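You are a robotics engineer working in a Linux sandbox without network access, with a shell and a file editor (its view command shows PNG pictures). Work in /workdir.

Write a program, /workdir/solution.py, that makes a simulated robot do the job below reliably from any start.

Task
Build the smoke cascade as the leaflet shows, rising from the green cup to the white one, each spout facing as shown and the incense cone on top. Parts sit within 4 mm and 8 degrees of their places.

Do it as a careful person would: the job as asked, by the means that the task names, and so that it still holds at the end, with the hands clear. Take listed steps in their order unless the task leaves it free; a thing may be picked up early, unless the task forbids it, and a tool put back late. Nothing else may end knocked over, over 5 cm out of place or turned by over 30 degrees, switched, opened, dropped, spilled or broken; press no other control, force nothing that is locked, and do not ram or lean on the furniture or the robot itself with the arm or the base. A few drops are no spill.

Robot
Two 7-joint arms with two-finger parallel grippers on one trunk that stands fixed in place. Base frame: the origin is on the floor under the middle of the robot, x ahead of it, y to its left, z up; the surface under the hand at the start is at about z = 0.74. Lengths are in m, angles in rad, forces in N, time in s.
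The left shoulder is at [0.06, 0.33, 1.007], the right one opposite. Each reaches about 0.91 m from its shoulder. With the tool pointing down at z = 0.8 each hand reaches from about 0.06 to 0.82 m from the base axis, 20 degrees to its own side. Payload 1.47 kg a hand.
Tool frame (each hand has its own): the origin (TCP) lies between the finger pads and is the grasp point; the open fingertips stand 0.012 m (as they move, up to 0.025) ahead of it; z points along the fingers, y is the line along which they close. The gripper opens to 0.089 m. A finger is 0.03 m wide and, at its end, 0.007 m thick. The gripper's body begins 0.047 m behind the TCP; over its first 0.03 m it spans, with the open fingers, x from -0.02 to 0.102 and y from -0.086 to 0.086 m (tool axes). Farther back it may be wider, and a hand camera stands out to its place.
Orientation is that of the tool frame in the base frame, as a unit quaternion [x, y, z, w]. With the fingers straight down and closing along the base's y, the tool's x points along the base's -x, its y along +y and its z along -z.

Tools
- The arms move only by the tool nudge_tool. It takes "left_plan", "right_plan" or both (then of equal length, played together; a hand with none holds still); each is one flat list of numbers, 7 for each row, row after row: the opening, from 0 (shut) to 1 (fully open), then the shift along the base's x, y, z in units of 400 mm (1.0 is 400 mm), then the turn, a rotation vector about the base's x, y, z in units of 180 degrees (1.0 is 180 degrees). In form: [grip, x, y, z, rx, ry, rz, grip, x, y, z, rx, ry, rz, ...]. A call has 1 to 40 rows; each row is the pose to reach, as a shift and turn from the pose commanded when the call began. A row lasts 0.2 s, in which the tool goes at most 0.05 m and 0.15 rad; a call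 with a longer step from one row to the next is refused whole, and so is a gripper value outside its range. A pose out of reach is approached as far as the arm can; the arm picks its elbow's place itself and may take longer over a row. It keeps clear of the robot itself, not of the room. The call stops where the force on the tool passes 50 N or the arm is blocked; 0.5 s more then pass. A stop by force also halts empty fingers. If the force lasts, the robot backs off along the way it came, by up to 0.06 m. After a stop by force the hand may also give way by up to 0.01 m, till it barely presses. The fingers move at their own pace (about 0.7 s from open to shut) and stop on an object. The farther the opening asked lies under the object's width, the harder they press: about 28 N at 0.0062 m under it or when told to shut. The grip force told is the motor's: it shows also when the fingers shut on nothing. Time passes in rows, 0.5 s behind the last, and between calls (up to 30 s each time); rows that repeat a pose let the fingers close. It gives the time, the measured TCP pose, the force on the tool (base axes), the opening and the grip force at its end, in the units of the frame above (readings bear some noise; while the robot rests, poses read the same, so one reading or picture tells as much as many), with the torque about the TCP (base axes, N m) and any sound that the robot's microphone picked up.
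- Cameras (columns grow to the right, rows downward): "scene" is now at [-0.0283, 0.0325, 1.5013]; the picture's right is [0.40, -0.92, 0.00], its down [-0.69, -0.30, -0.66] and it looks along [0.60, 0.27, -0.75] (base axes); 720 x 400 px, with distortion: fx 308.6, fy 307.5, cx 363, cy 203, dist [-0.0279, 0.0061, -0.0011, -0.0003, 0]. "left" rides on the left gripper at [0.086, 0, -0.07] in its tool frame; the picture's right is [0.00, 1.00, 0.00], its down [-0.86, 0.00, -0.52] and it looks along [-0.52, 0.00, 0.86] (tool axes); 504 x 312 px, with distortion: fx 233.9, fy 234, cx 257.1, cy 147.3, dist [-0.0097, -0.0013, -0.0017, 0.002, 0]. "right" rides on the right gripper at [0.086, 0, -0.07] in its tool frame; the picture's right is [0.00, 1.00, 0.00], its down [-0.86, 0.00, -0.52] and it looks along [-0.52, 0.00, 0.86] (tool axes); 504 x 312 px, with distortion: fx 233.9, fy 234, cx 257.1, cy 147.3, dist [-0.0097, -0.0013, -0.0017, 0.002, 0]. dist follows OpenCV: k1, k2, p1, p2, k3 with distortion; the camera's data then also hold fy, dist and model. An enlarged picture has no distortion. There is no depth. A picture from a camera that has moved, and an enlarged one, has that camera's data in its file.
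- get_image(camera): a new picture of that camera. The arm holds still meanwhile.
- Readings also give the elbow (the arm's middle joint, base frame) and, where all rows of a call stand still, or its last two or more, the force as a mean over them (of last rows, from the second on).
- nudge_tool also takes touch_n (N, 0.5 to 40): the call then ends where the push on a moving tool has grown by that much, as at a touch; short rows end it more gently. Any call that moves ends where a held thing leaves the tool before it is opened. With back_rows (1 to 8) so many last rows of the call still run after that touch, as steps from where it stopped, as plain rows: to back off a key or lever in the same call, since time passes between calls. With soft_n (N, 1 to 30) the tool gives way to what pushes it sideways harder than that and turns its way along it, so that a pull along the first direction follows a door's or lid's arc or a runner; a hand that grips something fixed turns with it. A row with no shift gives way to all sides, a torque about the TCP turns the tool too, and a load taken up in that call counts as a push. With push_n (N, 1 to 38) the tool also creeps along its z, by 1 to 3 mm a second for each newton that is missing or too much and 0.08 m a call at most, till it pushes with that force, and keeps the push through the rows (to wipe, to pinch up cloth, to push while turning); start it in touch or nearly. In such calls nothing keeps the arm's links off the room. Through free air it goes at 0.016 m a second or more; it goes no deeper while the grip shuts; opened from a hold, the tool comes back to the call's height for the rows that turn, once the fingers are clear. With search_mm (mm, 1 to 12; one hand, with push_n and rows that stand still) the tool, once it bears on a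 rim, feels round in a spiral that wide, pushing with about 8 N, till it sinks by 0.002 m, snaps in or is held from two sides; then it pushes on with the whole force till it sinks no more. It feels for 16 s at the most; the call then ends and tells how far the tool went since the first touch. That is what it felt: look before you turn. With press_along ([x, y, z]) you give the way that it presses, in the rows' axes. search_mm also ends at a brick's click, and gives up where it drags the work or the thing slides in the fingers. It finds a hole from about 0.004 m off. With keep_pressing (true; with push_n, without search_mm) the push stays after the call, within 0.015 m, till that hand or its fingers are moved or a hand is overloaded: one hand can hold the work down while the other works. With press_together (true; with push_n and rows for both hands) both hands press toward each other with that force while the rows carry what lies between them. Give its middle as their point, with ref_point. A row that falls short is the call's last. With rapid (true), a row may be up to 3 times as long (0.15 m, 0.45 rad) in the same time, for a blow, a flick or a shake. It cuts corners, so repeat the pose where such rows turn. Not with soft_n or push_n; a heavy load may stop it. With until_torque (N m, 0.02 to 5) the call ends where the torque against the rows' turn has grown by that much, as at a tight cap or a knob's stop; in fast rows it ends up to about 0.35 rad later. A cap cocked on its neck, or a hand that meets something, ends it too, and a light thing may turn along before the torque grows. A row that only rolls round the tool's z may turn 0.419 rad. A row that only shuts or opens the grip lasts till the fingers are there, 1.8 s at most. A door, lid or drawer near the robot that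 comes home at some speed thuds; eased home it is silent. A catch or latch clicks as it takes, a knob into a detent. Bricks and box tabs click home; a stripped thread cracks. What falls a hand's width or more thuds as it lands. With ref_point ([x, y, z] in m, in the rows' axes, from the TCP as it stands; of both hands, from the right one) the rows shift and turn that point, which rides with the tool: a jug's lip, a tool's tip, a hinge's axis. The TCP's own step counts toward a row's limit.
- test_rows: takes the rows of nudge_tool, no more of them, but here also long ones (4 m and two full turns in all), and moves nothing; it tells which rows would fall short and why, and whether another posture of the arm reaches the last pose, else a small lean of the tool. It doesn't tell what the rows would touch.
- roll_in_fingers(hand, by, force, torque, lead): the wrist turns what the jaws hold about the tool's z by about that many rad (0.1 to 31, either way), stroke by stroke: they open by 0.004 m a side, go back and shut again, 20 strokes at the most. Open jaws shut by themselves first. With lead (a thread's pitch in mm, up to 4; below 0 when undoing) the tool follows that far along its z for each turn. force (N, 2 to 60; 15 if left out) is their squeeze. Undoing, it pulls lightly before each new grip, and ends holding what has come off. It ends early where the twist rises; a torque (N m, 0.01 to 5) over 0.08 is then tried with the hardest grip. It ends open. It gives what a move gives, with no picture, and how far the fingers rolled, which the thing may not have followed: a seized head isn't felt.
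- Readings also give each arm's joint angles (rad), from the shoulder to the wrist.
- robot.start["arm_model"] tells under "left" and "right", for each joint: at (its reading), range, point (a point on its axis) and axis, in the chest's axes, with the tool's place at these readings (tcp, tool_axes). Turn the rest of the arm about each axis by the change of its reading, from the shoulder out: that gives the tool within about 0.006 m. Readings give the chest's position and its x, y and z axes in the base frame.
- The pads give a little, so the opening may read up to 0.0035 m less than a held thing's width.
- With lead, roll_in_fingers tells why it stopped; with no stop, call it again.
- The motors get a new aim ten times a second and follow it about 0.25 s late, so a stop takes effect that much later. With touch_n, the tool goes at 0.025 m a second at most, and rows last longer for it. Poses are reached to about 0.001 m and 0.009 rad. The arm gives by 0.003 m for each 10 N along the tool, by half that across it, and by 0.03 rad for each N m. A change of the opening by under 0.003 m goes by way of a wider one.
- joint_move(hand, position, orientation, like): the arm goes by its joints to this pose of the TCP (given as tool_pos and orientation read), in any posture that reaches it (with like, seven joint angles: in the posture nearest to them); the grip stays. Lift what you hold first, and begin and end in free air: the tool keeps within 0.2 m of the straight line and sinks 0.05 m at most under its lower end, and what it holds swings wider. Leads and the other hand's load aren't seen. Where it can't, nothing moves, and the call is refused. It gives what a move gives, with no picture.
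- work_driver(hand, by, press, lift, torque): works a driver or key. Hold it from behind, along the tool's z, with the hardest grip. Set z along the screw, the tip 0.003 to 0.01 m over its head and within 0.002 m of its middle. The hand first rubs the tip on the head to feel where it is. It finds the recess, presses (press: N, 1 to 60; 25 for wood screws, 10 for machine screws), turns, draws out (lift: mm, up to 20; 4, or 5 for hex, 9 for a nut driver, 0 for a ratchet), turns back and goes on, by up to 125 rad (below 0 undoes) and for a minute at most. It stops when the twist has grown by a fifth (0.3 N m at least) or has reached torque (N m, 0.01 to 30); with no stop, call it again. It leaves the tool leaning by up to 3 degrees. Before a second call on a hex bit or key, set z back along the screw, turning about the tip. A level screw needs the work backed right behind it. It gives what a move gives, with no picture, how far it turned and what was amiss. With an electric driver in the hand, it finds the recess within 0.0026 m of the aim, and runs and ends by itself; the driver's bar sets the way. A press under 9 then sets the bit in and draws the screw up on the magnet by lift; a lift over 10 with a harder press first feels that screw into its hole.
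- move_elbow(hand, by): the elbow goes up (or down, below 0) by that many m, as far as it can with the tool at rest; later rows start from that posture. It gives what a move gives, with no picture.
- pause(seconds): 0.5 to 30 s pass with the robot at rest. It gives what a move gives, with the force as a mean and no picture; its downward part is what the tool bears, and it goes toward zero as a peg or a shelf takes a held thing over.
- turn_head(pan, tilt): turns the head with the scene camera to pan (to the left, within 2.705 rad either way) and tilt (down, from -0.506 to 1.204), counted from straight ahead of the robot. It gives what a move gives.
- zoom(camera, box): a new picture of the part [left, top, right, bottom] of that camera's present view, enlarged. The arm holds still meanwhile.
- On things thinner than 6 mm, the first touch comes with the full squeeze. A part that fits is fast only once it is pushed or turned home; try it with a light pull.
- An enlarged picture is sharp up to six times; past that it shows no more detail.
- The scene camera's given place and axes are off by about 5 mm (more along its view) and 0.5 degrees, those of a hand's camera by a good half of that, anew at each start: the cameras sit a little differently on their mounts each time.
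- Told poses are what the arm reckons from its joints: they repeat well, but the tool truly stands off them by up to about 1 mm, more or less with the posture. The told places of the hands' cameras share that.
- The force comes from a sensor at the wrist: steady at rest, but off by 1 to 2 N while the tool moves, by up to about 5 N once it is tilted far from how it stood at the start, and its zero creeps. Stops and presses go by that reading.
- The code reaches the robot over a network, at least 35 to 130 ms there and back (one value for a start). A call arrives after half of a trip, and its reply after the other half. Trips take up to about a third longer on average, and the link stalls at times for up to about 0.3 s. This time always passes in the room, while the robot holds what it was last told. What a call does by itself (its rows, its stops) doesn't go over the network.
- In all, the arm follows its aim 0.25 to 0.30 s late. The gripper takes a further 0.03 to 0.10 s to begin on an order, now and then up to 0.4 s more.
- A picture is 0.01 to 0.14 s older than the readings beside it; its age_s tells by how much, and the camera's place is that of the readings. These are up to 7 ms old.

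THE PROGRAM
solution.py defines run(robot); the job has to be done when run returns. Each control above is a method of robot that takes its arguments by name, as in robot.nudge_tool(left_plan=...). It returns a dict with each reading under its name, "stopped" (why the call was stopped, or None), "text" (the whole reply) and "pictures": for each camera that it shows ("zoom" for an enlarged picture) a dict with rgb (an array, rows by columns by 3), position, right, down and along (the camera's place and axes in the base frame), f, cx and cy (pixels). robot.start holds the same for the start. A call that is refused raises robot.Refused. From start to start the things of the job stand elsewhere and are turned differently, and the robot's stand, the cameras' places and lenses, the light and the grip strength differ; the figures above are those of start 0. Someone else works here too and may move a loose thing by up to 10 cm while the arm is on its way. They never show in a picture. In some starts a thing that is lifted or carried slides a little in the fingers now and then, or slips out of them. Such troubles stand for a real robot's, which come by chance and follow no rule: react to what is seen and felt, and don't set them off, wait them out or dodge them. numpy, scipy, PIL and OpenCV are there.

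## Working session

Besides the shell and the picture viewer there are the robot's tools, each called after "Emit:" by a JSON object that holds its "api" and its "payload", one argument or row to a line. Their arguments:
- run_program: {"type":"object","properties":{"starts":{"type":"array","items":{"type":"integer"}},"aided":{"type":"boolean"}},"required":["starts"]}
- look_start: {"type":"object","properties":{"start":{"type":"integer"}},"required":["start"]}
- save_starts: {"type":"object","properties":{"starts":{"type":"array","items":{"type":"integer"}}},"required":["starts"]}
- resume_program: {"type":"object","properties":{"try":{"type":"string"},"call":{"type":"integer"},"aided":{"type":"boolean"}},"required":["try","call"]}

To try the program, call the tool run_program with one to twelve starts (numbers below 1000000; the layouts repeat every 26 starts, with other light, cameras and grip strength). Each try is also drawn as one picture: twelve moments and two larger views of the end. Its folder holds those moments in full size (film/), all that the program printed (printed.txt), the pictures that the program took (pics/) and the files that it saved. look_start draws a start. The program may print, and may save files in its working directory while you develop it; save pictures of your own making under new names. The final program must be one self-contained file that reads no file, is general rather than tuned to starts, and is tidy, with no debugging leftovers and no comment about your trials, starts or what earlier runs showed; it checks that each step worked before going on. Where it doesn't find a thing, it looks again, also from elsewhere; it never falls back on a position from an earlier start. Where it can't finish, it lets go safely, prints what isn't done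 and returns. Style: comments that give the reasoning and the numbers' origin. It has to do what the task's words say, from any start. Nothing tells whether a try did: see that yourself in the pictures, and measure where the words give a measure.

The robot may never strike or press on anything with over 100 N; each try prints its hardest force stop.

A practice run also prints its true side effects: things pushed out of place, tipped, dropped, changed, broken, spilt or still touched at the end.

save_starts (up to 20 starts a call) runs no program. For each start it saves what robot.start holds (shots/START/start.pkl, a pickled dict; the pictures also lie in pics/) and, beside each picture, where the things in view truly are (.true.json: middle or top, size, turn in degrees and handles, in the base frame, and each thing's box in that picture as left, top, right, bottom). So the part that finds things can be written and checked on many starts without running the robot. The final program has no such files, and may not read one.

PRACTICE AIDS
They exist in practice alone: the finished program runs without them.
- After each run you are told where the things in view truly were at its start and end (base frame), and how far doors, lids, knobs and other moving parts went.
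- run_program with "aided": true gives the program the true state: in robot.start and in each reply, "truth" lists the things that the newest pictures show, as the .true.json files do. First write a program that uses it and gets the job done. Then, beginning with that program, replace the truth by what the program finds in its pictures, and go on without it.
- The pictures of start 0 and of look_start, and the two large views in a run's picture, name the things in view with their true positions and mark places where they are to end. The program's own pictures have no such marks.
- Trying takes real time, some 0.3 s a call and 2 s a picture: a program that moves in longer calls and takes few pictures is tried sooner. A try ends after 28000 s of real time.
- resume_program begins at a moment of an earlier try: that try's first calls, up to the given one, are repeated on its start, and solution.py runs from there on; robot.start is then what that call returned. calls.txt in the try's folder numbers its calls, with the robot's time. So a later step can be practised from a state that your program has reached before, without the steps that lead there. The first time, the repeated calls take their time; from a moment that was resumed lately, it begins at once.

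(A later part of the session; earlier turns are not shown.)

Emit:
{"api": "run_program", "payload": {
  "starts": [120,121,122,123,124,125,126,127,128,129,130,131]
}}

```text
start 120: the program ran to its end; ended at 584 s after 394 calls; force stops 0; side effects: none; picture: runs/049_start120/film.png
truly, at the start (base frame, m): black basin middle [0.503, 0.448, 0.753], turned -34.0 degrees; shortest stem middle [0.378, 0.659, 0.773], turned -47.0 degrees; green spouted cup middle [0.658, 0.103, 0.756], turned -71.0 degrees; short stem middle [0.315, 0.726, 0.785], turned -47.0 degrees; yellow spouted cup middle [0.364, 0.352, 0.756], turned 57.0 degrees; long stem middle [0.409, 0.625, 0.797], turned -47.0 degrees; blue spouted cup middle [0.656, 0.342, 0.756], turned -63.0 degrees; longest stem middle [0.346, 0.692, 0.809], turned -47.0 degrees; white spouted cup middle [0.246, 0.659, 0.756], turned 97.0 degrees; brass cone collar middle [0.704, 0.176, 0.753], turned 45.0 degrees; incense cone middle [0.543, 0.234, 0.758], turned 168.0 degrees; stem holder middle [0.362, 0.675, 0.752], turned -47.0 degrees; leaflet middle [0.636, 0.649, 0.873], turned -46.0 degrees
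truly, at the end (base frame, m): black basin middle [0.503, 0.448, 0.753], turned -34.0 degrees; shortest stem middle [0.529, 0.408, 0.773], turned -34.0 degrees; green spouted cup middle [0.526, 0.402, 0.803], turned -124.0 degrees; short stem middle [0.493, 0.432, 0.785], turned 146.0 degrees; yellow spouted cup middle [0.498, 0.429, 0.827], turned -34.0 degrees; long stem middle [0.517, 0.469, 0.797], turned 56.0 degrees; blue spouted cup middle [0.514, 0.464, 0.851], turned -124.0 degrees; longest stem middle [0.481, 0.494, 0.809], turned 56.0 degrees; white spouted cup middle [0.486, 0.49, 0.875], turned -34.0 degrees; brass cone collar middle [0.481, 0.494, 0.89], turned 78.0 degrees; incense cone middle [0.482, 0.494, 0.916], turned -148.0 degrees; stem holder middle [0.362, 0.675, 0.752], turned -47.0 degrees
Trying again: the blue cup has slipped out of the fingers.
Trying again: the left arm: stopped in row 3 (left hand): the held thing left the tool; the commanded pose is now the measured one.
Trying again: the blue cup has slipped out of the fingers.
The smoke cascade is built.

start 121: the program ran to its end; ended at 443 s after 325 calls; force stops 0; side effects: none; picture: runs/049_start121/film.png
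truly, at the start (base frame, m): black basin middle [0.646, 0.095, 0.753], turned -88.0 degrees; shortest stem middle [0.689, 0.3, 0.773], turned -108.0 degrees; green spouted cup middle [0.698, -0.049, 0.756], turned -9.0 degrees; short stem middle [0.716, 0.388, 0.785], turned -108.0 degrees; yellow spouted cup middle [0.489, 0.388, 0.756], turned 158.0 degrees; long stem middle [0.675, 0.256, 0.797], turned -108.0 degrees; blue spouted cup middle [0.673, -0.21, 0.756], turned -83.0 degrees; longest stem middle [0.702, 0.344, 0.809], turned -108.0 degrees; white spouted cup middle [0.478, 0.128, 0.756], turned -53.0 degrees; brass cone collar middle [0.478, -0.322, 0.753], turned 123.0 degrees; incense cone middle [0.715, -0.116, 0.758], turned 122.0 degrees; raw paste bar middle [0.405, 0.895, 0.746], turned -90.0 degrees; raw paste bar middle [0.452, 0.895, 0.746], turned -90.0 degrees
truly, at the end (base frame, m): black basin middle [0.646, 0.095, 0.753], turned -89.0 degrees; shortest stem middle [0.629, 0.051, 0.773], turned -89.0 degrees; green spouted cup middle [0.623, 0.05, 0.803], turned -179.0 degrees; short stem middle [0.628, 0.094, 0.785], turned -89.0 degrees; yellow spouted cup middle [0.628, 0.088, 0.827], turned -89.0 degrees; long stem middle [0.672, 0.096, 0.797], turned -179.0 degrees; blue spouted cup middle [0.666, 0.096, 0.851], turned -179.0 degrees; longest stem middle [0.671, 0.139, 0.809], turned 2.0 degrees; white spouted cup middle [0.671, 0.134, 0.875], turned -89.0 degrees; brass cone collar middle [0.671, 0.14, 0.89], turned 169.0 degrees; incense cone middle [0.672, 0.14, 0.916], turned 146.0 degrees
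The smoke cascade is built.

start 122: the program ran to its end; ended at 507 s after 359 calls; force stops 0; side effects: none; picture: runs/049_start122/film.png
truly, at the start (base frame, m): black basin middle [0.563, 0.091, 0.753], turned -6.0 degrees; shortest stem middle [0.81, 0.261, 0.773], turned -73.0 degrees; green spouted cup middle [0.539, -0.311, 0.756], turned 82.0 degrees; short stem middle [0.783, 0.349, 0.785], turned -73.0 degrees; yellow spouted cup middle [0.545, 0.43, 0.756], turned -169.0 degrees; long stem middle [0.823, 0.217, 0.797], turned -73.0 degrees; blue spouted cup middle [0.491, -0.088, 0.756], turned -57.0 degrees; longest stem middle [0.797, 0.305, 0.809], turned -73.0 degrees; white spouted cup middle [0.498, 0.322, 0.756], turned -78.0 degrees; brass cone collar middle [0.493, -0.22, 0.753], turned 153.0 degrees; incense cone middle [0.6, -0.059, 0.758], turned 154.0 degrees
truly, at the end (base frame, m): black basin middle [0.563, 0.091, 0.753], turned -6.0 degrees; shortest stem middle [0.605, 0.069, 0.773], turned -96.0 degrees; green spouted cup middle [0.604, 0.063, 0.803], turned -96.0 degrees; short stem middle [0.561, 0.074, 0.785], turned -96.0 degrees; yellow spouted cup middle [0.567, 0.073, 0.827], turned -6.0 degrees; long stem middle [0.565, 0.117, 0.797], turned 174.0 degrees; blue spouted cup middle [0.565, 0.111, 0.851], turned -96.0 degrees; longest stem middle [0.522, 0.122, 0.809], turned -96.0 degrees; white spouted cup middle [0.528, 0.121, 0.875], turned -6.0 degrees; brass cone collar middle [0.522, 0.122, 0.89], turned -175.0 degrees; incense cone middle [0.523, 0.121, 0.916], turned 173.0 degrees
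Trying again: the fingers shut to 18.7 mm and missed the collar.
The smoke cascade is built.

start 123: the program ran to its end; ended at 454 s after 330 calls; force stops 0; side effects: none; picture: runs/049_start123/film.png
truly, at the start (base frame, m): black basin middle [0.499, 0.483, 0.753], turned 54.0 degrees; shortest stem middle [0.413, 0.673, 0.773], turned -46.0 degrees; green spouted cup middle [0.617, 0.137, 0.756], turned -179.0 degrees; short stem middle [0.349, 0.739, 0.785], turned -46.0 degrees; long stem middle [0.445, 0.639, 0.797], turned -46.0 degrees; blue spouted cup middle [0.34, 0.389, 0.756], turned -146.0 degrees; longest stem middle [0.381, 0.706, 0.809], turned -46.0 degrees; white spouted cup middle [0.285, 0.442, 0.756], turned -136.0 degrees; brass cone collar middle [0.612, 0.256, 0.753], turned -19.0 degrees; incense cone middle [0.785, 0.267, 0.758], turned -31.0 degrees; stem holder middle [0.397, 0.689, 0.752], turned -46.0 degrees; leaflet middle [0.659, 0.628, 0.873], turned -46.0 degrees
truly, at the end (base frame, m): black basin middle [0.499, 0.483, 0.753], turned 54.0 degrees; shortest stem middle [0.539, 0.509, 0.773], turned -36.0 degrees; green spouted cup middle [0.544, 0.505, 0.803], turned -38.0 degrees; short stem middle [0.514, 0.473, 0.785], turned 55.0 degrees; yellow spouted cup middle [0.517, 0.478, 0.827], turned 55.0 degrees; long stem middle [0.478, 0.499, 0.797], turned 145.0 degrees; blue spouted cup middle [0.483, 0.495, 0.851], turned -35.0 degrees; longest stem middle [0.452, 0.462, 0.809], turned 54.0 degrees; white spouted cup middle [0.456, 0.468, 0.875], turned 55.0 degrees; brass cone collar middle [0.453, 0.462, 0.89], turned 14.0 degrees; incense cone middle [0.453, 0.461, 0.916],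 turned -134.0 degrees; stem holder middle [0.397, 0.689, 0.752], turned -46.0 degrees
The smoke cascade is built.

start 124: the program ran to its end; ended at 446 s after 324 calls; force stops 0; side effects: none; picture: runs/049_start124/film.png
truly, at the start (base frame, m): black basin middle [0.602, -0.078, 0.753], turned -96.0 degrees; shortest stem middle [0.66, 0.213, 0.773], turned -95.0 degrees; green spouted cup middle [0.505, 0.086, 0.756], turned -149.0 degrees; short stem middle [0.668, 0.305, 0.785], turned -95.0 degrees; yellow spouted cup middle [0.432, 0.312, 0.756], turned 47.0 degrees; long stem middle [0.656, 0.167, 0.797], turned -95.0 degrees; blue spouted cup middle [0.609, -0.301, 0.756], turned 160.0 degrees; longest stem middle [0.664, 0.259, 0.809], turned -95.0 degrees; white spouted cup middle [0.582, 0.402, 0.756], turned 152.0 degrees; brass cone collar middle [0.456, -0.037, 0.753], turned -3.0 degrees; incense cone middle [0.49, -0.239, 0.758], turned 38.0 degrees; raw paste bar middle [0.355, 0.895, 0.746], turned -90.0 degrees; raw paste bar middle [0.402, 0.895, 0.746], turned -90.0 degrees; raw paste bar middle [0.449, 0.895, 0.746], turned -90.0 degrees; raw paste bar middle [0.496, 0.895, 0.746], turned -90.0 degrees; wooden punch middle [0.545, 0.895, 0.756], turned -90.0 degrees
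truly, at the end (base frame, m): black basin middle [0.602, -0.077, 0.753], turned -96.0 degrees; shortest stem middle [0.58, -0.119, 0.773], turned -96.0 degrees; green spouted cup middle [0.574, -0.118, 0.803], turned 174.0 degrees; short stem middle [0.584, -0.076, 0.785], turned -96.0 degrees; yellow spouted cup middle [0.584, -0.082, 0.827], turned -96.0 degrees; long stem middle [0.628, -0.08, 0.797], turned -6.0 degrees; blue spouted cup middle [0.622, -0.08, 0.851], turned 174.0 degrees; longest stem middle [0.633, -0.036, 0.809], turned -6.0 degrees; white spouted cup middle [0.632, -0.043, 0.875], turned -96.0 degrees; brass cone collar middle [0.633, -0.036, 0.89], turned -6.0 degrees; incense cone middle [0.634, -0.035, 0.916], turned 54.0 degrees
The smoke cascade is built.

start 125: the program ran to its end; ended at 514 s after 358 calls; force stops 0; side effects: none; picture: runs/049_start125/film.png
truly, at the start (base frame, m): black basin middle [0.494, 0.442, 0.753], turned -136.0 degrees; shortest stem middle [0.383, 0.6, 0.773], turned -11.0 degrees; green spouted cup middle [0.444, 0.26, 0.756], turned 87.0 degrees; short stem middle [0.293, 0.619, 0.785], turned -11.0 degrees; yellow spouted cup middle [0.317, 0.408, 0.756], turned -175.0 degrees; long stem middle [0.428, 0.591, 0.797], turned -11.0 degrees; blue spouted cup middle [0.707, 0.142, 0.756], turned -171.0 degrees; longest stem middle [0.338, 0.609, 0.809], turned -11.0 degrees; brass cone collar middle [0.659, 0.249, 0.753], turned -49.0 degrees; incense cone middle [0.78, 0.357, 0.758], turned -99.0 degrees; stem holder middle [0.36, 0.605, 0.752], turned -11.0 degrees; leaflet middle [0.613, 0.66, 0.873], turned -42.0 degrees
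truly, at the end (base frame, m): black basin middle [0.494, 0.442, 0.753], turned -136.0 degrees; shortest stem middle [0.45, 0.424, 0.773], turned -46.0 degrees; green spouted cup middle [0.445, 0.429, 0.803], turned 135.0 degrees; short stem middle [0.481, 0.455, 0.785], turned -136.0 degrees; yellow spouted cup middle [0.477, 0.45, 0.827], turned -136.0 degrees; long stem middle [0.512, 0.423, 0.797], turned -136.0 degrees; blue spouted cup middle [0.507, 0.427, 0.851], turned 134.0 degrees; longest stem middle [0.544, 0.453, 0.809], turned 44.0 degrees; white spouted cup middle [0.539, 0.449, 0.875], turned -138.0 degrees; brass cone collar middle [0.544, 0.453, 0.89], turned -28.0 degrees; incense cone middle [0.544, 0.453, 0.916], turned -80.0 degrees; stem holder middle [0.36, 0.605, 0.752], turned -12.0 degrees
Trying again: the green cup has slipped out of the fingers.
The smoke cascade is built.

start 126: the program ran to its end; ended at 483 s after 324 calls; force stops 0; side effects: none; picture: runs/049_start126/film.png
truly, at the start (base frame, m): black basin middle [0.563, -0.119, 0.753], turned -69.0 degrees; shortest stem middle [0.655, 0.221, 0.773], turned -87.0 degrees; green spouted cup middle [0.386, -0.089, 0.756], turned 97.0 degrees; short stem middle [0.65, 0.312, 0.785], turned -87.0 degrees; yellow spouted cup middle [0.487, 0.418, 0.756], turned -136.0 degrees; long stem middle [0.657, 0.175, 0.797], turned -87.0 degrees; blue spouted cup middle [0.509, -0.285, 0.756], turned -116.0 degrees; longest stem middle [0.653, 0.266, 0.809], turned -87.0 degrees; white spouted cup middle [0.442, 0.205, 0.756], turned -178.0 degrees; brass cone collar middle [0.664, -0.348, 0.753], turned -99.0 degrees; incense cone middle [0.717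, -0.32, 0.758], turned -82.0 degrees; stem holder middle [0.654, 0.244, 0.752], turned -87.0 degrees
truly, at the end (base frame, m): black basin middle [0.563, -0.119, 0.753], turned -69.0 degrees; shortest stem middle [0.562, -0.167, 0.773], turned -69.0 degrees; green spouted cup middle [0.556, -0.169, 0.803], turned -159.0 degrees; short stem middle [0.546, -0.126, 0.785], turned 111.0 degrees; yellow spouted cup middle [0.548, -0.131, 0.827], turned -69.0 degrees; long stem middle [0.587, -0.11, 0.797], turned -159.0 degrees; blue spouted cup middle [0.582, -0.112, 0.851], turned -159.0 degrees; longest stem middle [0.572, -0.069, 0.809], turned 20.0 degrees; white spouted cup middle [0.574, -0.075, 0.875], turned -70.0 degrees; brass cone collar middle [0.573, -0.069, 0.89], turned -79.0 degrees; incense cone middle [0.573, -0.069, 0.916], turned -61.0 degrees
The smoke cascade is built.

start 127: the program ran to its end; ended at 508 s after 338 calls; force stops 0; side effects: none; picture: runs/049_start127/film.png
truly, at the start (base frame, m): black basin middle [0.705, 0.091, 0.753], turned -83.0 degrees; shortest stem middle [0.735, 0.309, 0.773], turned -78.0 degrees; green spouted cup middle [0.746, -0.263, 0.756], turned 122.0 degrees; short stem middle [0.715, 0.399, 0.785], turned -78.0 degrees; yellow spouted cup middle [0.538, 0.296, 0.756], turned -109.0 degrees; long stem middle [0.744, 0.264, 0.797], turned -78.0 degrees; blue spouted cup middle [0.627, -0.092, 0.756], turned 9.0 degrees; longest stem middle [0.725, 0.354, 0.809], turned -78.0 degrees; white spouted cup middle [0.625, 0.246, 0.756], turned -164.0 degrees; brass cone collar middle [0.707, -0.058, 0.753], turned 2.0 degrees; incense cone middle [0.568, -0.051, 0.758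], turned -88.0 degrees; raw paste bar middle [0.455, 0.895, 0.746], turned -90.0 degrees; raw paste bar middle [0.502, 0.895, 0.746], turned -90.0 degrees; raw paste bar middle [0.549, 0.895, 0.746], turned -90.0 degrees
truly, at the end (base frame, m): black basin middle [0.704, 0.091, 0.753], turned -84.0 degrees; green spouted cup middle [0.686, 0.045, 0.803], turned -173.0 degrees; short stem middle [0.687, 0.089, 0.785], turned 97.0 degrees; yellow spouted cup middle [0.688, 0.083, 0.827], turned -83.0 degrees; long stem middle [0.73, 0.094, 0.797], turned -83.0 degrees; blue spouted cup middle [0.724, 0.093, 0.851], turned -173.0 degrees; longest stem middle [0.726, 0.138, 0.809], turned 7.0 degrees; white spouted cup middle [0.727, 0.131, 0.875], turned -83.0 degrees; brass cone collar middle [0.726, 0.137, 0.89], turned 9.0 degrees; incense cone middle [0.727, 0.137, 0.916], turned -59.0 degrees
The smoke cascade is built.

start 128: the program ran to its end; ended at 442 s after 327 calls; force stops 0; side effects: none; picture: runs/049_start128/film.png
truly, at the start (base frame, m): black basin middle [0.585, 0.048, 0.753], turned 97.0 degrees; shortest stem middle [0.733, 0.189, 0.773], turned -87.0 degrees; green spouted cup middle [0.713, -0.296, 0.756], turned 134.0 degrees; short stem middle [0.727, 0.281, 0.785], turned -87.0 degrees; yellow spouted cup middle [0.706, -0.113, 0.756], turned -92.0 degrees; long stem middle [0.736, 0.143, 0.797], turned -87.0 degrees; blue spouted cup middle [0.547, -0.13, 0.756], turned 4.0 degrees; longest stem middle [0.73, 0.235, 0.809], turned -87.0 degrees; white spouted cup middle [0.699, 0.404, 0.756], turned 136.0 degrees; brass cone collar middle [0.802, -0.365, 0.753], turned 157.0 degrees; incense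 cone middle [0.664, -0.184, 0.758], turned 175.0 degrees; raw paste bar middle [0.455, 0.845, 0.746], turned -90.0 degrees; raw paste bar middle [0.502, 0.845, 0.746], turned -90.0 degrees; raw paste bar middle [0.549, 0.845, 0.746], turned -90.0 degrees; raw paste bar middle [0.596, 0.845, 0.746], turned -90.0 degrees; wooden punch middle [0.645, 0.845, 0.756], turned -90.0 degrees
truly, at the end (base frame, m): black basin middle [0.584, 0.048, 0.753], turned 97.0 degrees; shortest stem middle [0.597, 0.094, 0.773], turned -83.0 degrees; green spouted cup middle [0.603, 0.094, 0.803], turned 7.0 degrees; short stem middle [0.603, 0.05, 0.785], turned -83.0 degrees; yellow spouted cup middle [0.602, 0.057, 0.827], turned 97.0 degrees; long stem middle [0.559, 0.045, 0.797], turned 97.0 degrees; blue spouted cup middle [0.565, 0.046, 0.851], turned 7.0 degrees; longest stem middle [0.564, 0.001, 0.809], turned -83.0 degrees; white spouted cup middle [0.563, 0.008, 0.875], turned 96.0 degrees; brass cone collar middle [0.564, 0.003, 0.89], turned -179.0 degrees; incense cone middle [0.564, 0.003, 0.916], turned -156.0 degrees
The smoke cascade is built.

start 129: the program ran to its end; ended at 465 s after 335 calls; force stops 0; side effects: none; picture: runs/049_start129/film.png
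truly, at the start (base frame, m): black basin middle [0.589, 0.069, 0.753], turned -89.0 degrees; shortest stem middle [0.645, 0.285, 0.773], turned -86.0 degrees; green spouted cup middle [0.617, -0.126, 0.756], turned 43.0 degrees; short stem middle [0.638, 0.377, 0.785], turned -86.0 degrees; yellow spouted cup middle [0.449, -0.138, 0.756], turned -63.0 degrees; long stem middle [0.649, 0.239, 0.797], turned -86.0 degrees; blue spouted cup middle [0.467, -0.28, 0.756], turned 37.0 degrees; longest stem middle [0.642, 0.331, 0.809], turned -86.0 degrees; white spouted cup middle [0.551, 0.301, 0.756], turned 135.0 degrees; brass cone collar middle [0.382, 0.083, 0.753], turned 121.0 degrees; incense cone middle [0.521, -0.073, 0.758], turned -158.0 degrees; stem holder middle [0.643, 0.308, 0.752], turned -86.0 degrees; leaflet middle [0.798, 0.183, 0.873], turned -91.0 degrees
truly, at the end (base frame, m): black basin middle [0.589, 0.069, 0.753], turned -89.0 degrees; shortest stem middle [0.572, 0.025, 0.773], turned -88.0 degrees; green spouted cup middle [0.566, 0.025, 0.803], turned -178.0 degrees; short stem middle [0.571, 0.068, 0.785], turned -88.0 degrees; yellow spouted cup middle [0.571, 0.062, 0.827], turned -88.0 degrees; long stem middle [0.615, 0.069, 0.797], turned 1.0 degrees; blue spouted cup middle [0.609, 0.07, 0.851], turned -178.0 degrees; longest stem middle [0.614, 0.114, 0.809], turned 2.0 degrees; white spouted cup middle [0.614, 0.108, 0.875], turned -88.0 degrees; brass cone collar middle [0.614, 0.115, 0.89], turned 144.0 degrees; incense cone middle [0.615, 0.115, 0.916], turned -132.0 degrees
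The smoke cascade is built.

start 130: the program ran to its end; ended at 495 s after 357 calls; force stops 0; side effects: none; picture: runs/049_start130/film.png
truly, at the start (base frame, m): black basin middle [0.582, 0.11, 0.753], turned -92.0 degrees; shortest stem middle [0.599, 0.296, 0.773], turned -105.0 degrees; green spouted cup middle [0.565, -0.131, 0.756], turned 117.0 degrees; short stem middle [0.623, 0.385, 0.785], turned -105.0 degrees; yellow spouted cup middle [0.446, 0.295, 0.756], turned -80.0 degrees; long stem middle [0.587, 0.252, 0.797], turned -105.0 degrees; blue spouted cup middle [0.419, 0.118, 0.756], turned 107.0 degrees; longest stem middle [0.611, 0.341, 0.809], turned -105.0 degrees; white spouted cup middle [0.497, 0.437, 0.756], turned -11.0 degrees; brass cone collar middle [0.772, -0.237, 0.753], turned 175.0 degrees; incense cone middle [0.539, -0.019, 0.758], turned 172.0 degrees; stem holder middle [0.605, 0.319, 0.752], turned -105.0 degrees; leaflet middle [0.8, 0.086, 0.873], turned -86.0 degrees
truly, at the end (base frame, m): black basin middle [0.582, 0.11, 0.753], turned -92.0 degrees; shortest stem middle [0.562, 0.067, 0.773], turned -92.0 degrees; green spouted cup middle [0.556, 0.067, 0.803], turned 178.0 degrees; short stem middle [0.564, 0.11, 0.785], turned -92.0 degrees; yellow spouted cup middle [0.564, 0.104, 0.827], turned -91.0 degrees; long stem middle [0.608, 0.109, 0.797], turned 178.0 degrees; blue spouted cup middle [0.602, 0.109, 0.851], turned 178.0 degrees; longest stem middle [0.609, 0.153, 0.809], turned -92.0 degrees; white spouted cup middle [0.609, 0.147, 0.875], turned -92.0 degrees; brass cone collar middle [0.61, 0.152, 0.89], turned 94.0 degrees; incense cone middle [0.611, 0.152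, 0.916], turned -167.0 degrees
Trying again: the collar has slipped out of the fingers.
The smoke cascade is built.

start 131: the program ran to its end; ended at 754 s after 362 calls; force stops 0; side effects: none; picture: runs/049_start131/film.png
truly, at the start (base frame, m): black basin middle [0.533, 0.076, 0.753], turned 177.0 degrees; shortest stem middle [0.689, 0.221, 0.773], turned -84.0 degrees; green spouted cup middle [0.474, -0.322, 0.756], turned -121.0 degrees; short stem middle [0.68, 0.312, 0.785], turned -84.0 degrees; yellow spouted cup middle [0.691, 0.082, 0.756], turned -146.0 degrees; long stem middle [0.693, 0.175, 0.797], turned -84.0 degrees; blue spouted cup middle [0.478, -0.15, 0.756], turned -138.0 degrees; longest stem middle [0.684, 0.267, 0.809], turned -84.0 degrees; white spouted cup middle [0.77, 0.301, 0.756], turned -88.0 degrees; brass cone collar middle [0.589, -0.097, 0.753], turned 38.0 degrees; incense cone middle [0.704, -0.149, 0.758], turned -106.0 degrees; stem holder middle [0.687, 0.244, 0.752], turned -84.0 degrees
truly, at the end (base frame, m): black basin middle [0.533, 0.076, 0.753], turned 177.0 degrees; shortest stem middle [0.49, 0.097, 0.773], turned -93.0 degrees; green spouted cup middle [0.49, 0.104, 0.803], turned 86.0 degrees; short stem middle [0.48, -0.081, 0.777], turned -63.0 degrees; yellow spouted cup middle [0.675, -0.04, 0.756], turned 176.0 degrees; long stem middle [0.601, -0.24, 0.789], turned -94.0 degrees; blue spouted cup middle [0.486, -0.278, 0.756], turned 27.0 degrees; longest stem middle [0.48, -0.16, 0.801], turned 26.0 degrees; white spouted cup middle [0.579, 0.092, 0.763], turned -105.0 degrees; brass cone collar middle [0.589, -0.097, 0.753], turned 38.0 degrees; incense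 cone middle [0.704, -0.149, 0.758], turned -106.0 degrees
Trying again: the white cup has slipped out of the fingers.
Trying again: no room can be made to get at the white cup.
Trying again: no room can be made to get at the white cup.
Trying again: no room can be made to get at the white cup.
Trying again: no room can be made to get at the white cup.
Trying again: no room can be made to get at the white cup.
Trying again: no room can be made to get at the white cup.
Stopped: no room can be made to get at the white cup.
Not fitted: short stem, yellow cup, long stem, blue cup, longest stem, white cup, collar, incense cone.
```

View /workdir/runs/049_start131/film.png

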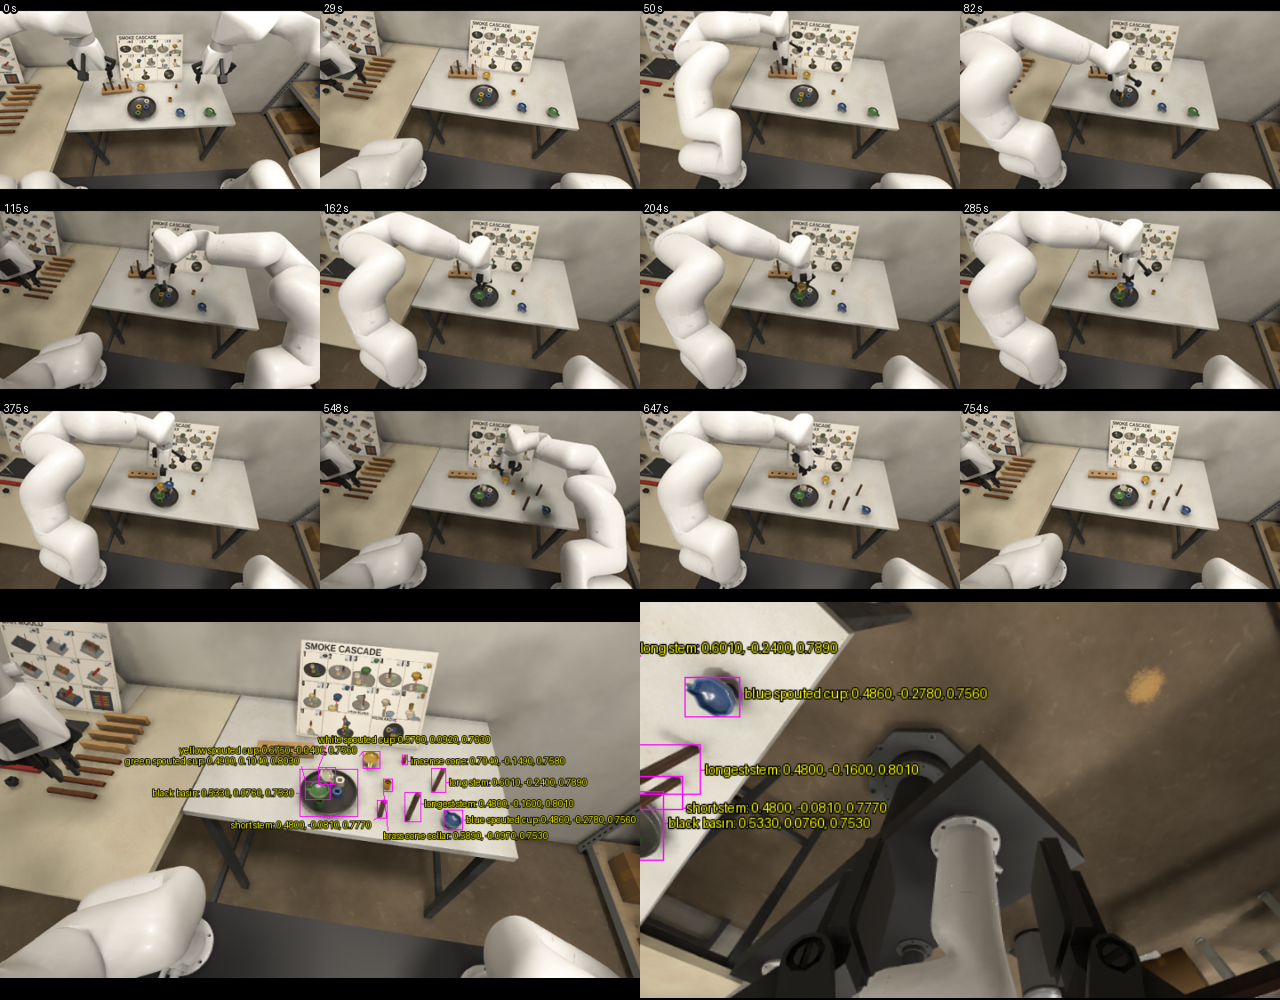

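```bash
cd /workdir/dev; cp ../solution.py final_v2.py; cat src/f_job.py | sed -n 1,420p
```

```text
# ---------------------------------------------------------------- the job

CLEAR = 0.015       # the gap kept on the way, beyond each thing's doubt
ABOVE = 0.04        # the height kept on the way: more than that of a loose part, known or not
HOVER = 0.045       # the height over a grasp from which a part is looked at

# Patches (ahead, left, half depth, half width) that cover the table round the basin. The head's
# camera enlarges each about four times, which shows the cone some 20 pixels wide.
TILES = [(x, y, 0.16, 0.28) for x in (-0.13, 0.15) for y in (-0.25, 0.25)]

# The part is at pose start, the tool takes it at start @ hold with the fingers width apart, and
# place is where on the table it is put down again (None if it goes to its goal).
Plan = collections.namedtuple("Plan", "cost arm start hold width place")
NO_PLAN = Plan(np.inf, *[None] * 5)


class Builder:
    def __init__(self, robot):
        self.robot, self.bench = robot, Bench()
        self.troubles = Trouble, robot.Refused
        self.arms = [Arm(robot, side) for side in ("left", "right")]
        self.arm = None             # the arm at work; the other one rests
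        self.spots = []             # places that are known to be on the table
        self.hemmed_in = None       # a part that has to be got out before the building goes on
        self.shaken = False         # whether a mishap may have upset the cascade
        self.towed = False          # whether the holder has been drawn aside

    def load(self):
        return self.arm and self.arm.load

    # ------------------------------------------------------------ getting about

    def route(self, arm, end):
        """The poses by way of which the arm and its load get to the end, clear of all things."""
        cloud = self.bench.cloud()

        def fits(T, room):
            return arm.posture(T)[0] > 0.005 and (arm.room(T, cloud) > room).all()

        def free(A, B, room):
            return all(fits(T, room) for T in arm.line(A, B, 0.012, 0.12)[::-1])

        def exits(E):
            """Open places next to one end of the way, and the cost of the detour. On the way
            out the hand comes no nearer to things than it is; straight up it may skim by."""
            inward = unit((arm.shoulder - E[:3, 3]) * [1, 1, 0])
            aside = np.cross(UP, inward)
            sides = 0 * UP, 0.06 * inward, 0.14 * inward, 0.07 * aside, -0.07 * aside
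            near, low = np.minimum(arm.room(E, cloud) - MM, (CLEAR, ABOVE))
            for up, side in itertools.product((0, 0.025, 0.05, 0.08, 0.12, 0.17, 0.23), sides):
                T, room = shifted(E, UP * up + side), (near if side.any() else min(near, 0), low)
                if fits(T, (CLEAR, ABOVE)) and free(E, T, room):
                    yield T, up + 1.5 * norm(side)

        if apart(arm.aim, end)[0] < 0.03 and free(arm.aim, end, (3 * MM, 3 * MM)):
            return []
        # A load's box may cut into a neighbour; then it leaves as the hand came, straight up.
        ways_out = list(exits(arm.aim)) or [(shifted(arm.aim, UP * 0.1), 0)]
        pairs = itertools.product(ways_out, exits(end))
        for (A, _), (B, _) in sorted(pairs, key=lambda pair: pair[0][1] + pair[1][1]):
            if free(A, B, (CLEAR, ABOVE)):
                return [A, B]
        arm.failed.append((end, 10))
        raise Trouble(f"no way is free for the {arm.side} arm")

    def go(self, arm, end):
        for T in self.route(arm, end) + [end]:
            if (apart(T, arm.aim) > (0.5 * MM, 0.3 * DEG)).any():
                arm.move(T)

    def park(self):
        if self.arm:
            self.go(self.arm, self.arm.rest)
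            self.arm = None

    def use(self, arm, afresh=False):
        """Makes this the arm at work. One whose first joint nears its stop starts afresh."""
        if afresh or self.arm is not arm or abs(arm.reading("joint angles")[0]) > 2.2:
            if self.load():         # it is only drawn in and lifted, so as to stay over the table
                out = (arm.aim[:3, 3] - arm.shoulder) * [1, 1, 0]
                point = arm.shoulder + unit(out) * min(norm(out), 0.5) + UP * 0.06
                self.go(arm, tool_at(point, yaw_of(arm.aim @ DOWN)))
            else:
                self.park()
            self.arm = arm
            arm.ready()

    def travel(self, arm, T):
        self.use(arm)
        self.go(arm, T)

    # ------------------------------------------------------------ looking

    def scene_views(self, centre, patches):
        """Pictures from the head of patches of the table, given as in TILES."""
        self.park()
        camera, bearing = self.robot.start["pictures"]["scene"], np.arctan2(centre[1], centre[0])
        # The head is 0.76 m above the table.
        self.robot.turn_head(pan=float(bearing), tilt=float(np.arctan2(0.76, norm(centre[:2]))))
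        T = camera_pose(self.robot.get_image(camera="scene")["pictures"]["scene"])
        views = []
        for x, y, dx, dy in patches:
            corners = grid((x - dx, x + dx), (y - dy, y + dy), (0, ABOVE))
            box = box_round(camera, T, apply(upright(*centre[:2], TABLE, bearing), corners))
            picture = self.robot.zoom(camera="scene", box=box)["pictures"]["zoom"]
            views.append(View(picture, camera_pose(picture)))
        return views

    def hand_views(self, point, radius, ignore=(), face=UP):
        """Pictures of what lies within radius of a point, as many as are asked for, each from
        a side at least 30 degrees from the others and at most 70 from the direction face.
        Near and easily reached views come first."""
        options, taken = [], []
        arms, yaws = [self.arm] if self.load() else self.arms, np.arange(16) * np.pi / 8
        for arm, yaw, tilt, far in itertools.product(arms, yaws, (0, 0.3, -0.3), (0, 0.08, 0.16)):
            # The point is put above the picture's middle, since the fingers show below it, and
            # farther off than a held stem reaches.
            T, sight = tool_at((0, 0, 0), yaw, tilt), np.array([0, -0.15, 1])
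            T = shifted(T, point - apply(T @ MOUNT, sight * (0.17 + radius + far)))
            if arm.reaches(T, spare=0.025) and not arm.failures_near(T):
                effort = apart(T, arm.aim)[0] + 0.1 * arm.roll_to(T) + 0.3 * (arm is not self.arm)
                options.append((effort + 0.5 * abs(tilt) + 4 * far, arm, T))
        for _, arm, T in sorted(options, key=first):
            eye = apply(T, MOUNT[:3, 3])
            side = unit(eye - point)
            if (side @ face > 0.35 and all(side @ other < 0.85 for other in taken)
                    and (arm.room(T, self.bench.cloud()) > (CLEAR + 0.005, ABOVE + 0.02)).all()
                    and not blocked(eye, point, self.bench.cloud(ignore))):
                taken.append(side)
                self.travel(arm, T)
                yield arm.look(ball(point, radius))

    def inspect(self, thing):
        """A close look at a standing thing, from a second side if need be; False if it isn't
        seen. Rough neighbours that show in the picture are brought up to date too."""
        bench = self.bench
        point, radius, face = thing.middle(), thing.radius + 0.025 + thing.doubt, UP
        if thing is bench.leaflet:  # it is too big for a picture, so its nearer corner is taken
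            corners, radius = apply(thing.pose, [(0.02, 0.14, 0.04), (0.02, -0.14, 0.04)]), 0.16
            point = min(corners, key=lambda p: min(norm(p - arm.shoulder) for arm in self.arms))
            face = thing.pose[:3, :3] @ BOARD_FACE      # seen edge-on, it is just a line
        need = GOOD if thing.on or thing in (bench.basin, bench.leaflet) else SURE
        for view in itertools.islice(self.hand_views(point, radius, bench.family(thing), face), 2):
            if bench.track(view, thing, need):
                for other in bench.known([thing]):
                    whole = view.shows(apply(other.pose, other.corners)).all()
                    if whole and other.is_rough() and not other.on:
                        bench.track(view, other, SURE)
                return True
        return False

    def examine(self, part):
        """Close looks from two sides at a part that may lie any way, and on anything."""
        bench, views, seen_at_goal = self.bench, [], 0
        for view in itertools.islice(self.hand_views(part.middle(), part.radius + 0.03, [part]), 2):
            views.append(view)
            for base in bench.known(bench.parts + [bench.leaflet]):
                if norm((part.middle() - base.middle())[:2]) < 0.12:
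                    bench.track(view, base, SURE)
            seen_at_goal += part.support.base() is bench.basin and bench.sits(view, part)
        if seen_at_goal == 2:
            bench.set(part, part.goal(), MM)
        return seen_at_goal == 2 or (len(views) == 2 and bench.pin_down(views, part))

    def sight(self, thing, point, patch, reach):
        """Looks for a big thing with the head: at a point, then to either side of it."""
        centres = (apply(upright(0, 0, 0, turn), point) for turn in (0, 0.5, -0.5))
        return any(self.bench.find(self.scene_views(centre, [patch]), thing, centre, reach)
                   for centre in centres)

    def search_for(self, thing, fallen):
        """Looks round the place where a thing last was, then over the whole table with the head,
        then with a hand, patch by patch. What seems to be it is checked from close by."""
        bench = self.bench
        centre = np.r_[bench.basin.middle()[:2], TABLE]
        last = centre if thing.last is None else np.r_[thing.last[:2], TABLE]
        thing.on, thing.doubt = None, ROUGH

        def found(views, spot, reach):
            return (bench.find(views, thing, spot, reach, fallen)
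                    and (self.examine(thing) if fallen else self.inspect(thing)))

        def found_near(spot, sides):
            views = self.hand_views(spot, 0.13 + thing.radius / 2, bench.things)
            return any(found([view], spot, 0.2) for view in itertools.islice(views, sides))

        # A thing is pushed aside by 0.1 m at most, and a fallen one seldom bounces farther.
        if found_near(last, 3):
            return
        if not self.load() and found(self.scene_views(centre, TILES), centre, 0.6):
            return
        spots = level_grid(0.6, 0.2) + centre
        spots = spots[bench.on_table(spots) & (norm(spots - centre) < 0.55)]
        if not any(found_near(spot, 1) for spot in sorted(spots, key=lambda p: norm(p - last))):
            raise Trouble(f"the {thing.name} is not to be seen")

    def relocate(self, thing):
        """For a thing that may not be where it was thought to be."""
        if thing.on:                # its carrier may have been moved
            self.relocate(thing.base())
        elif thing in self.bench.parts and thing.origin is not None:
            known = thing.pose
            for seat in thing.seats_near(thing.last, 0.03):
                thing.pose = seat
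                if self.examine(thing):
                    return
            thing.pose = known
        if thing.pose is None or not (stands(thing.pose) and self.inspect(thing)):
            self.search_for(thing, fallen=thing in self.bench.parts)

    def audit(self):
        """Looks at the cascade from two sides, and closely at a part that doesn't show there;
        one that has left it is to be fitted anew. Dark stems in the dark basin show badly from
        afar, but a stem is either vouched for by its cup or looked at when that is fitted."""
        bench, self.shaken = self.bench, False
        cascade = bench.family(bench.basin)
        top = max(thing.top()[2] for thing in cascade)
        views = self.hand_views(np.r_[bench.basin.middle()[:2], (top + TABLE) / 2], 0.12, cascade)
        views = list(itertools.islice((v for v in views if bench.track(v, bench.basin)), 2))
        if not views:
            raise Trouble("the cascade is not to be seen")
        for part in bench.fitted():
            if part.base() is not bench.basin or not (
                    part.is_stem or bench.in_place(views, part) or self.inspect(part)):
                print(f"The {part.name} is no longer seen in its place.")
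                part.on, part.doubt = None, ROUGH

    def stand_by(self, arm):
        """Measures the mount of an arm's camera, and takes the arm to its rest."""
        calibrated = arm.calibrate()
        arm.rise(max(0, arm.rest[2, 3] - arm.aim[2, 3]))
        arm.move(arm.rest)
        if not (calibrated or arm.calibrate()):     # there the fingers have another background
            print(f"The {arm.side} camera's mount could not be measured; its told place is used.")

    def survey(self):
        """Finds all things from the head, and those that the hands must keep clear of closely."""
        self.park()
        bench = self.bench = Bench()
        # The head starts out turned to the work, and that lies within the arms' reach.
        ahead = apply(upright(0, 0, TABLE, self.robot.start["head pan, tilt"][0]), (0.6, 0, 0))
        if not self.sight(bench.basin, ahead, (0.1, 0, 0.35, 0.45), 0.4):
            raise Trouble("the basin is not to be seen")
        centre, holder = bench.basin.middle(), bench.holder
        if not self.sight(bench.leaflet, centre, (0.15, 0, 0.35, 0.4), 0.5):
            print("The leaflet's stand is not to be seen, so it can't be kept clear of.")
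        tiles = self.scene_views(centre, TILES)
        stems_known = bench.find(tiles, holder, centre, 0.55)
        if stems_known:
            stems = apply(holder.pose, holder.skin) + UP * 0.05
            stems_known = bench.sort_stems(max(tiles, key=lambda view: view.shows(stems).sum()))
        for part in bench.parts:
            if not part.is_stem:
                bench.find(tiles, part, centre, 0.6)
        self.spots = [thing.middle() for thing in bench.known([bench.leaflet])]
        self.relocate(bench.basin)
        if bench.leaflet.is_rough():
            self.inspect(bench.leaflet)
        if holder.is_rough() or not stems_known:
            self.relocate(holder)
        if not stems_known:
            views = self.hand_views(holder.middle() + UP * 0.04, 0.13, bench.family(holder))
            if not any(bench.sort_stems(view) for view in itertools.islice(views, 3)):
                print("The stems are hard to tell apart; each is looked at again when it is taken.")
        for part in bench.parts:
            if part.pose is None:   # only the stems are tall enough to hide a part from the head
                part.last = holder.middle()
                with contextlib.suppress(Trouble):      # it is sought again when its turn comes
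                    self.search_for(part, fallen=False)

    # ------------------------------------------------------------ choosing a hold

    def rate(self, arm, T, width, rise, watched, cloud):
        """The cost of having the tool at T, and rise above it; infinite where that can't be.
        It grows with a stretched arm, a wrist near its stop or far to turn, less than 3 mm of
        room, a hidden view of the watched point, and what has failed before."""
        if not (arm.reaches(T) and arm.reaches(shifted(T, UP * rise))):
            return np.inf
        room = np.inf
        for up in (0, rise / 2, rise):
            near, height = hand_gap(shifted(T, UP * up), width, width + 2 * PLAY, cloud)
            room = min(room, near)
            if room < 0 or height < MM:
                return np.inf
        reach, roll = arm.posture(T)
        hidden = blocked(apply(T, MOUNT[:3, 3]) + UP * rise, watched, cloud)
        return (3 * max(0, 1 - reach / 0.05) + 6 * max(0, abs(roll) - 2.1) ** 2
                + 0.1 * arm.roll_to(T) + 5 * max(0, 1 - room / (3 * MM))
                + 4 * hidden + arm.failures_near(T))

    def best_spin(self, arm, part, place, hold, cloud, at_goal):
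        """Of the part's equivalent poses at a place, the best for this hold: (cost, pose)."""
        rise = part.entry + 0.02 if at_goal else HOVER
        watched = apply(place, UP * (part.entry + 2 * MM)) if at_goal else part.top(place)
        poses = (place @ spin for spin in part.spins())
        return min(((self.rate(arm, T @ hold, part.width, rise, watched, cloud), T) for T in poses),
                   key=first)

    def plan_move(self, part, source, target, to_goal):
        """The best plan that takes a standing part from source to target."""
        cloud, best = self.bench.cloud([part]), NO_PLAN
        # No piece of the hand stands out by more than 0.25 m.
        clouds = [cloud[norm((cloud[:, :3] - T[:3, 3])[:, :2]) < 0.25] for T in (source, target)]
        for (cost, hold), arm in itertools.product(part.holds, self.arms):
            cost += 0.5 * (arm is not self.arm)
            if cost < best.cost:
                here, start = self.best_spin(arm, part, source, hold, clouds[0], False)
                cost += here
            if cost < best.cost:
                there, end = self.best_spin(arm, part, target, hold, clouds[1], to_goal)
                plan = Plan(cost + there, arm, start, hold, part.width, None if to_goal else end)
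                best = min(best, plan, key=first)
        return best

    def free_spots(self, part):
        """Places on the table with room for a part and a finger, first those that suit both
        arms, last those within a tilted hand's 0.15 m of a part that is hemmed in. The table is
        convex, so all between two known spots is on it."""
        def rank(spot):
            crowds = self.hemmed_in and norm(spot - self.hemmed_in.middle()[:2]) < 0.15
            return bool(crowds) + max(norm(spot - arm.shoulder[:2]) for arm in self.arms)

        cloud, room = self.bench.cloud([part])[::5, :2], max(part.radius, 0.03) + 0.025
        spots = {tuple(np.round((a + (b - a) * t)[:2] / 0.04) * 0.04)
                 for a in self.spots for b in self.spots for t in (0, 0.25, 0.5)}
        return sorted((p for p in map(np.array, spots) if norm(cloud - p).min() > room), key=rank)

    def plan(self, part):
        """For a standing part. Where no good hold serves all the way, it gets a stopover on
        the table from which another one does; the second grasp costs 4."""
        best = self.plan_move(part, part.pose, part.goal(), True)
        if best.cost > 8:
            for spot, yaw in itertools.product(self.free_spots(part)[:4], part.yaws):
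                stopover = upright(*spot, TABLE, yaw)
                rest = 4 + self.plan_move(part, stopover, part.goal(), True).cost
                if rest < best.cost:
                    plan = self.plan_move(part, part.pose, stopover, False)
                    best = min(best, plan._replace(cost=plan.cost + rest), key=first)
        return best

    def best_place(self, arm, part, hold, width, T, spots, cloud):
        """Where on the table to put a part that leans as at pose T: (cost, pose). One that
        will still lie is next taken from its top's side, so a tilted hand should fit there."""
        best = np.inf, None
        for (rank, spot), turn in itertools.product(enumerate(spots), np.arange(12) * np.pi / 6):
            place = upright(0, 0, 0, turn) @ T
            place = part.laid(shifted(place, np.r_[spot, 0] - part.middle(place)))
            cost, top = 0.1 * rank, apply(place, UP * part.height)
            if cost < best[0]:
                cost += self.rate(arm, place @ hold, width, HOVER, part.top(place), cloud)
            if cost < best[0] and lean_of(place) > 1:
                onward = tool_at(top + UP * 0.025, np.arctan2(*place[1::-1, 2]), -SLANT)
                rates = [self.rate(taker, onward, width, HOVER, top, cloud) for taker in self.arms]
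                cost += min(*rates, 20)
            if cost < best[0]:
                best = cost, place
        return best

    def plan_turn(self, part, gone=()):
        """For a part that has fallen or is in the way: a hold, and a free place to put it down
        standing, or nearer to that. The things in gone are taken to be out of the way."""
        cloud, spots, best = self.bench.cloud([part, *gone]), self.free_spots(part)[:12], NO_PLAN
        turns = sorted(part.turns(), key=first)
        for (cost, start, hold, width, end), arm in itertools.product(turns, self.arms):
            if cost < best.cost:
                cost += self.rate(arm, start @ hold, width, HOVER, part.middle(), cloud)
            if cost < best.cost:
                there, place = self.best_place(arm, part, hold, width, end, spots, cloud)
                best = min(best, Plan(cost + there, arm, start, hold, width, place), key=first)
        return best

    def plan_drag(self, part, gone=()):
        """For a fallen part that is too near to something for a finger to get between: the arm,
        its tool's pose with the fingertips on the part, and the shift that makes most room.
        The gap has to widen all the way, and by 5 mm at least."""
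        cloud, skin = self.bench.cloud([part, *gone]), apply(part.pose, part.skin)
        top = skin[skin[:, 2] > skin[:, 2].max() - MM].mean(0)
        walls = cKDTree(cloud[cloud[:, 2] > skin[:, 2].min() + 3 * MM, :3])
        # Tilt (degrees) and offset (mm); tilted fingers touch with their lower corners.
        touches = [(0, offset) for offset in (0, 6, -6, 10, -10)]
        touches += [(tilt, -12 * np.sign(tilt)) for tilt in (15, -15, 30, -30)]
        least, best, way = np.inf, None, np.linspace(0, 1, 7)
        for shift in circle(0.03, 0, 16):       # a finger needs 0.018 m with its backing and play
            gaps = np.array([walls.query(skin + shift * t)[0].min() for t in way])
            if stands(part.pose) or (gaps < (gaps[0] + 5 * MM) * way).any():
                continue
            yaws = np.arctan2(shift[1], shift[0]) + np.arange(4) * np.pi / 2
            for (tilt, offset), arm, yaw in itertools.product(touches, self.arms, yaws):
                T = pinch(top, yaw, tilt * DEG, SHUT, offset * MM, 0)
                cost = abs(tilt) / 10 + abs(offset) / 6 - 300 * gaps[-1]
                for t in way[::3]:
                    if cost < least:
                        cost += self.rate(arm, shifted(T, shift * t), SHUT, HOVER, top, cloud)
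                if cost < least:
                    least, best = cost, (arm, T, shift)
        return best

    def plan_tow(self, part, least):
        """For a stem that can't be taken for under least where the holder stands: another stem,
        the plan to take that, and the shift along the holder that helps most. It is 3 of the
        5 cm that a thing may end out of place, so it is made only once."""
        bench, holder, best = self.bench, self.bench.holder, None
        others = [stem for stem in bench.stems if stem.on is holder and stem is not part]
        if part.on is not holder or self.towed or not others:
            return None
        plans = [(stem, self.plan_move(stem, stem.pose, stem.pose, False)) for stem in others]
        stem, plan = min(plans, key=lambda pair: pair[1].cost)
        if plan is NO_PLAN:
            return None
        here = holder.pose
        for shift in np.outer((0.03, -0.03), here[:3, 0]):
            bench.set(holder, shifted(here, shift), holder.doubt)
            room = bench.clearance(apply(holder.pose, holder.skin), bench.family(holder)).min()
            end, cloud = shifted(plan.start @ plan.hold, shift), bench.cloud([stem])
            cost = self.rate(plan.arm, end, plan.width, HOVER, stem.top(), cloud)
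            cost += self.plan(part).cost
            if room > 5 * MM and cost < least:
                least, best = cost, (stem, plan, shift)
```

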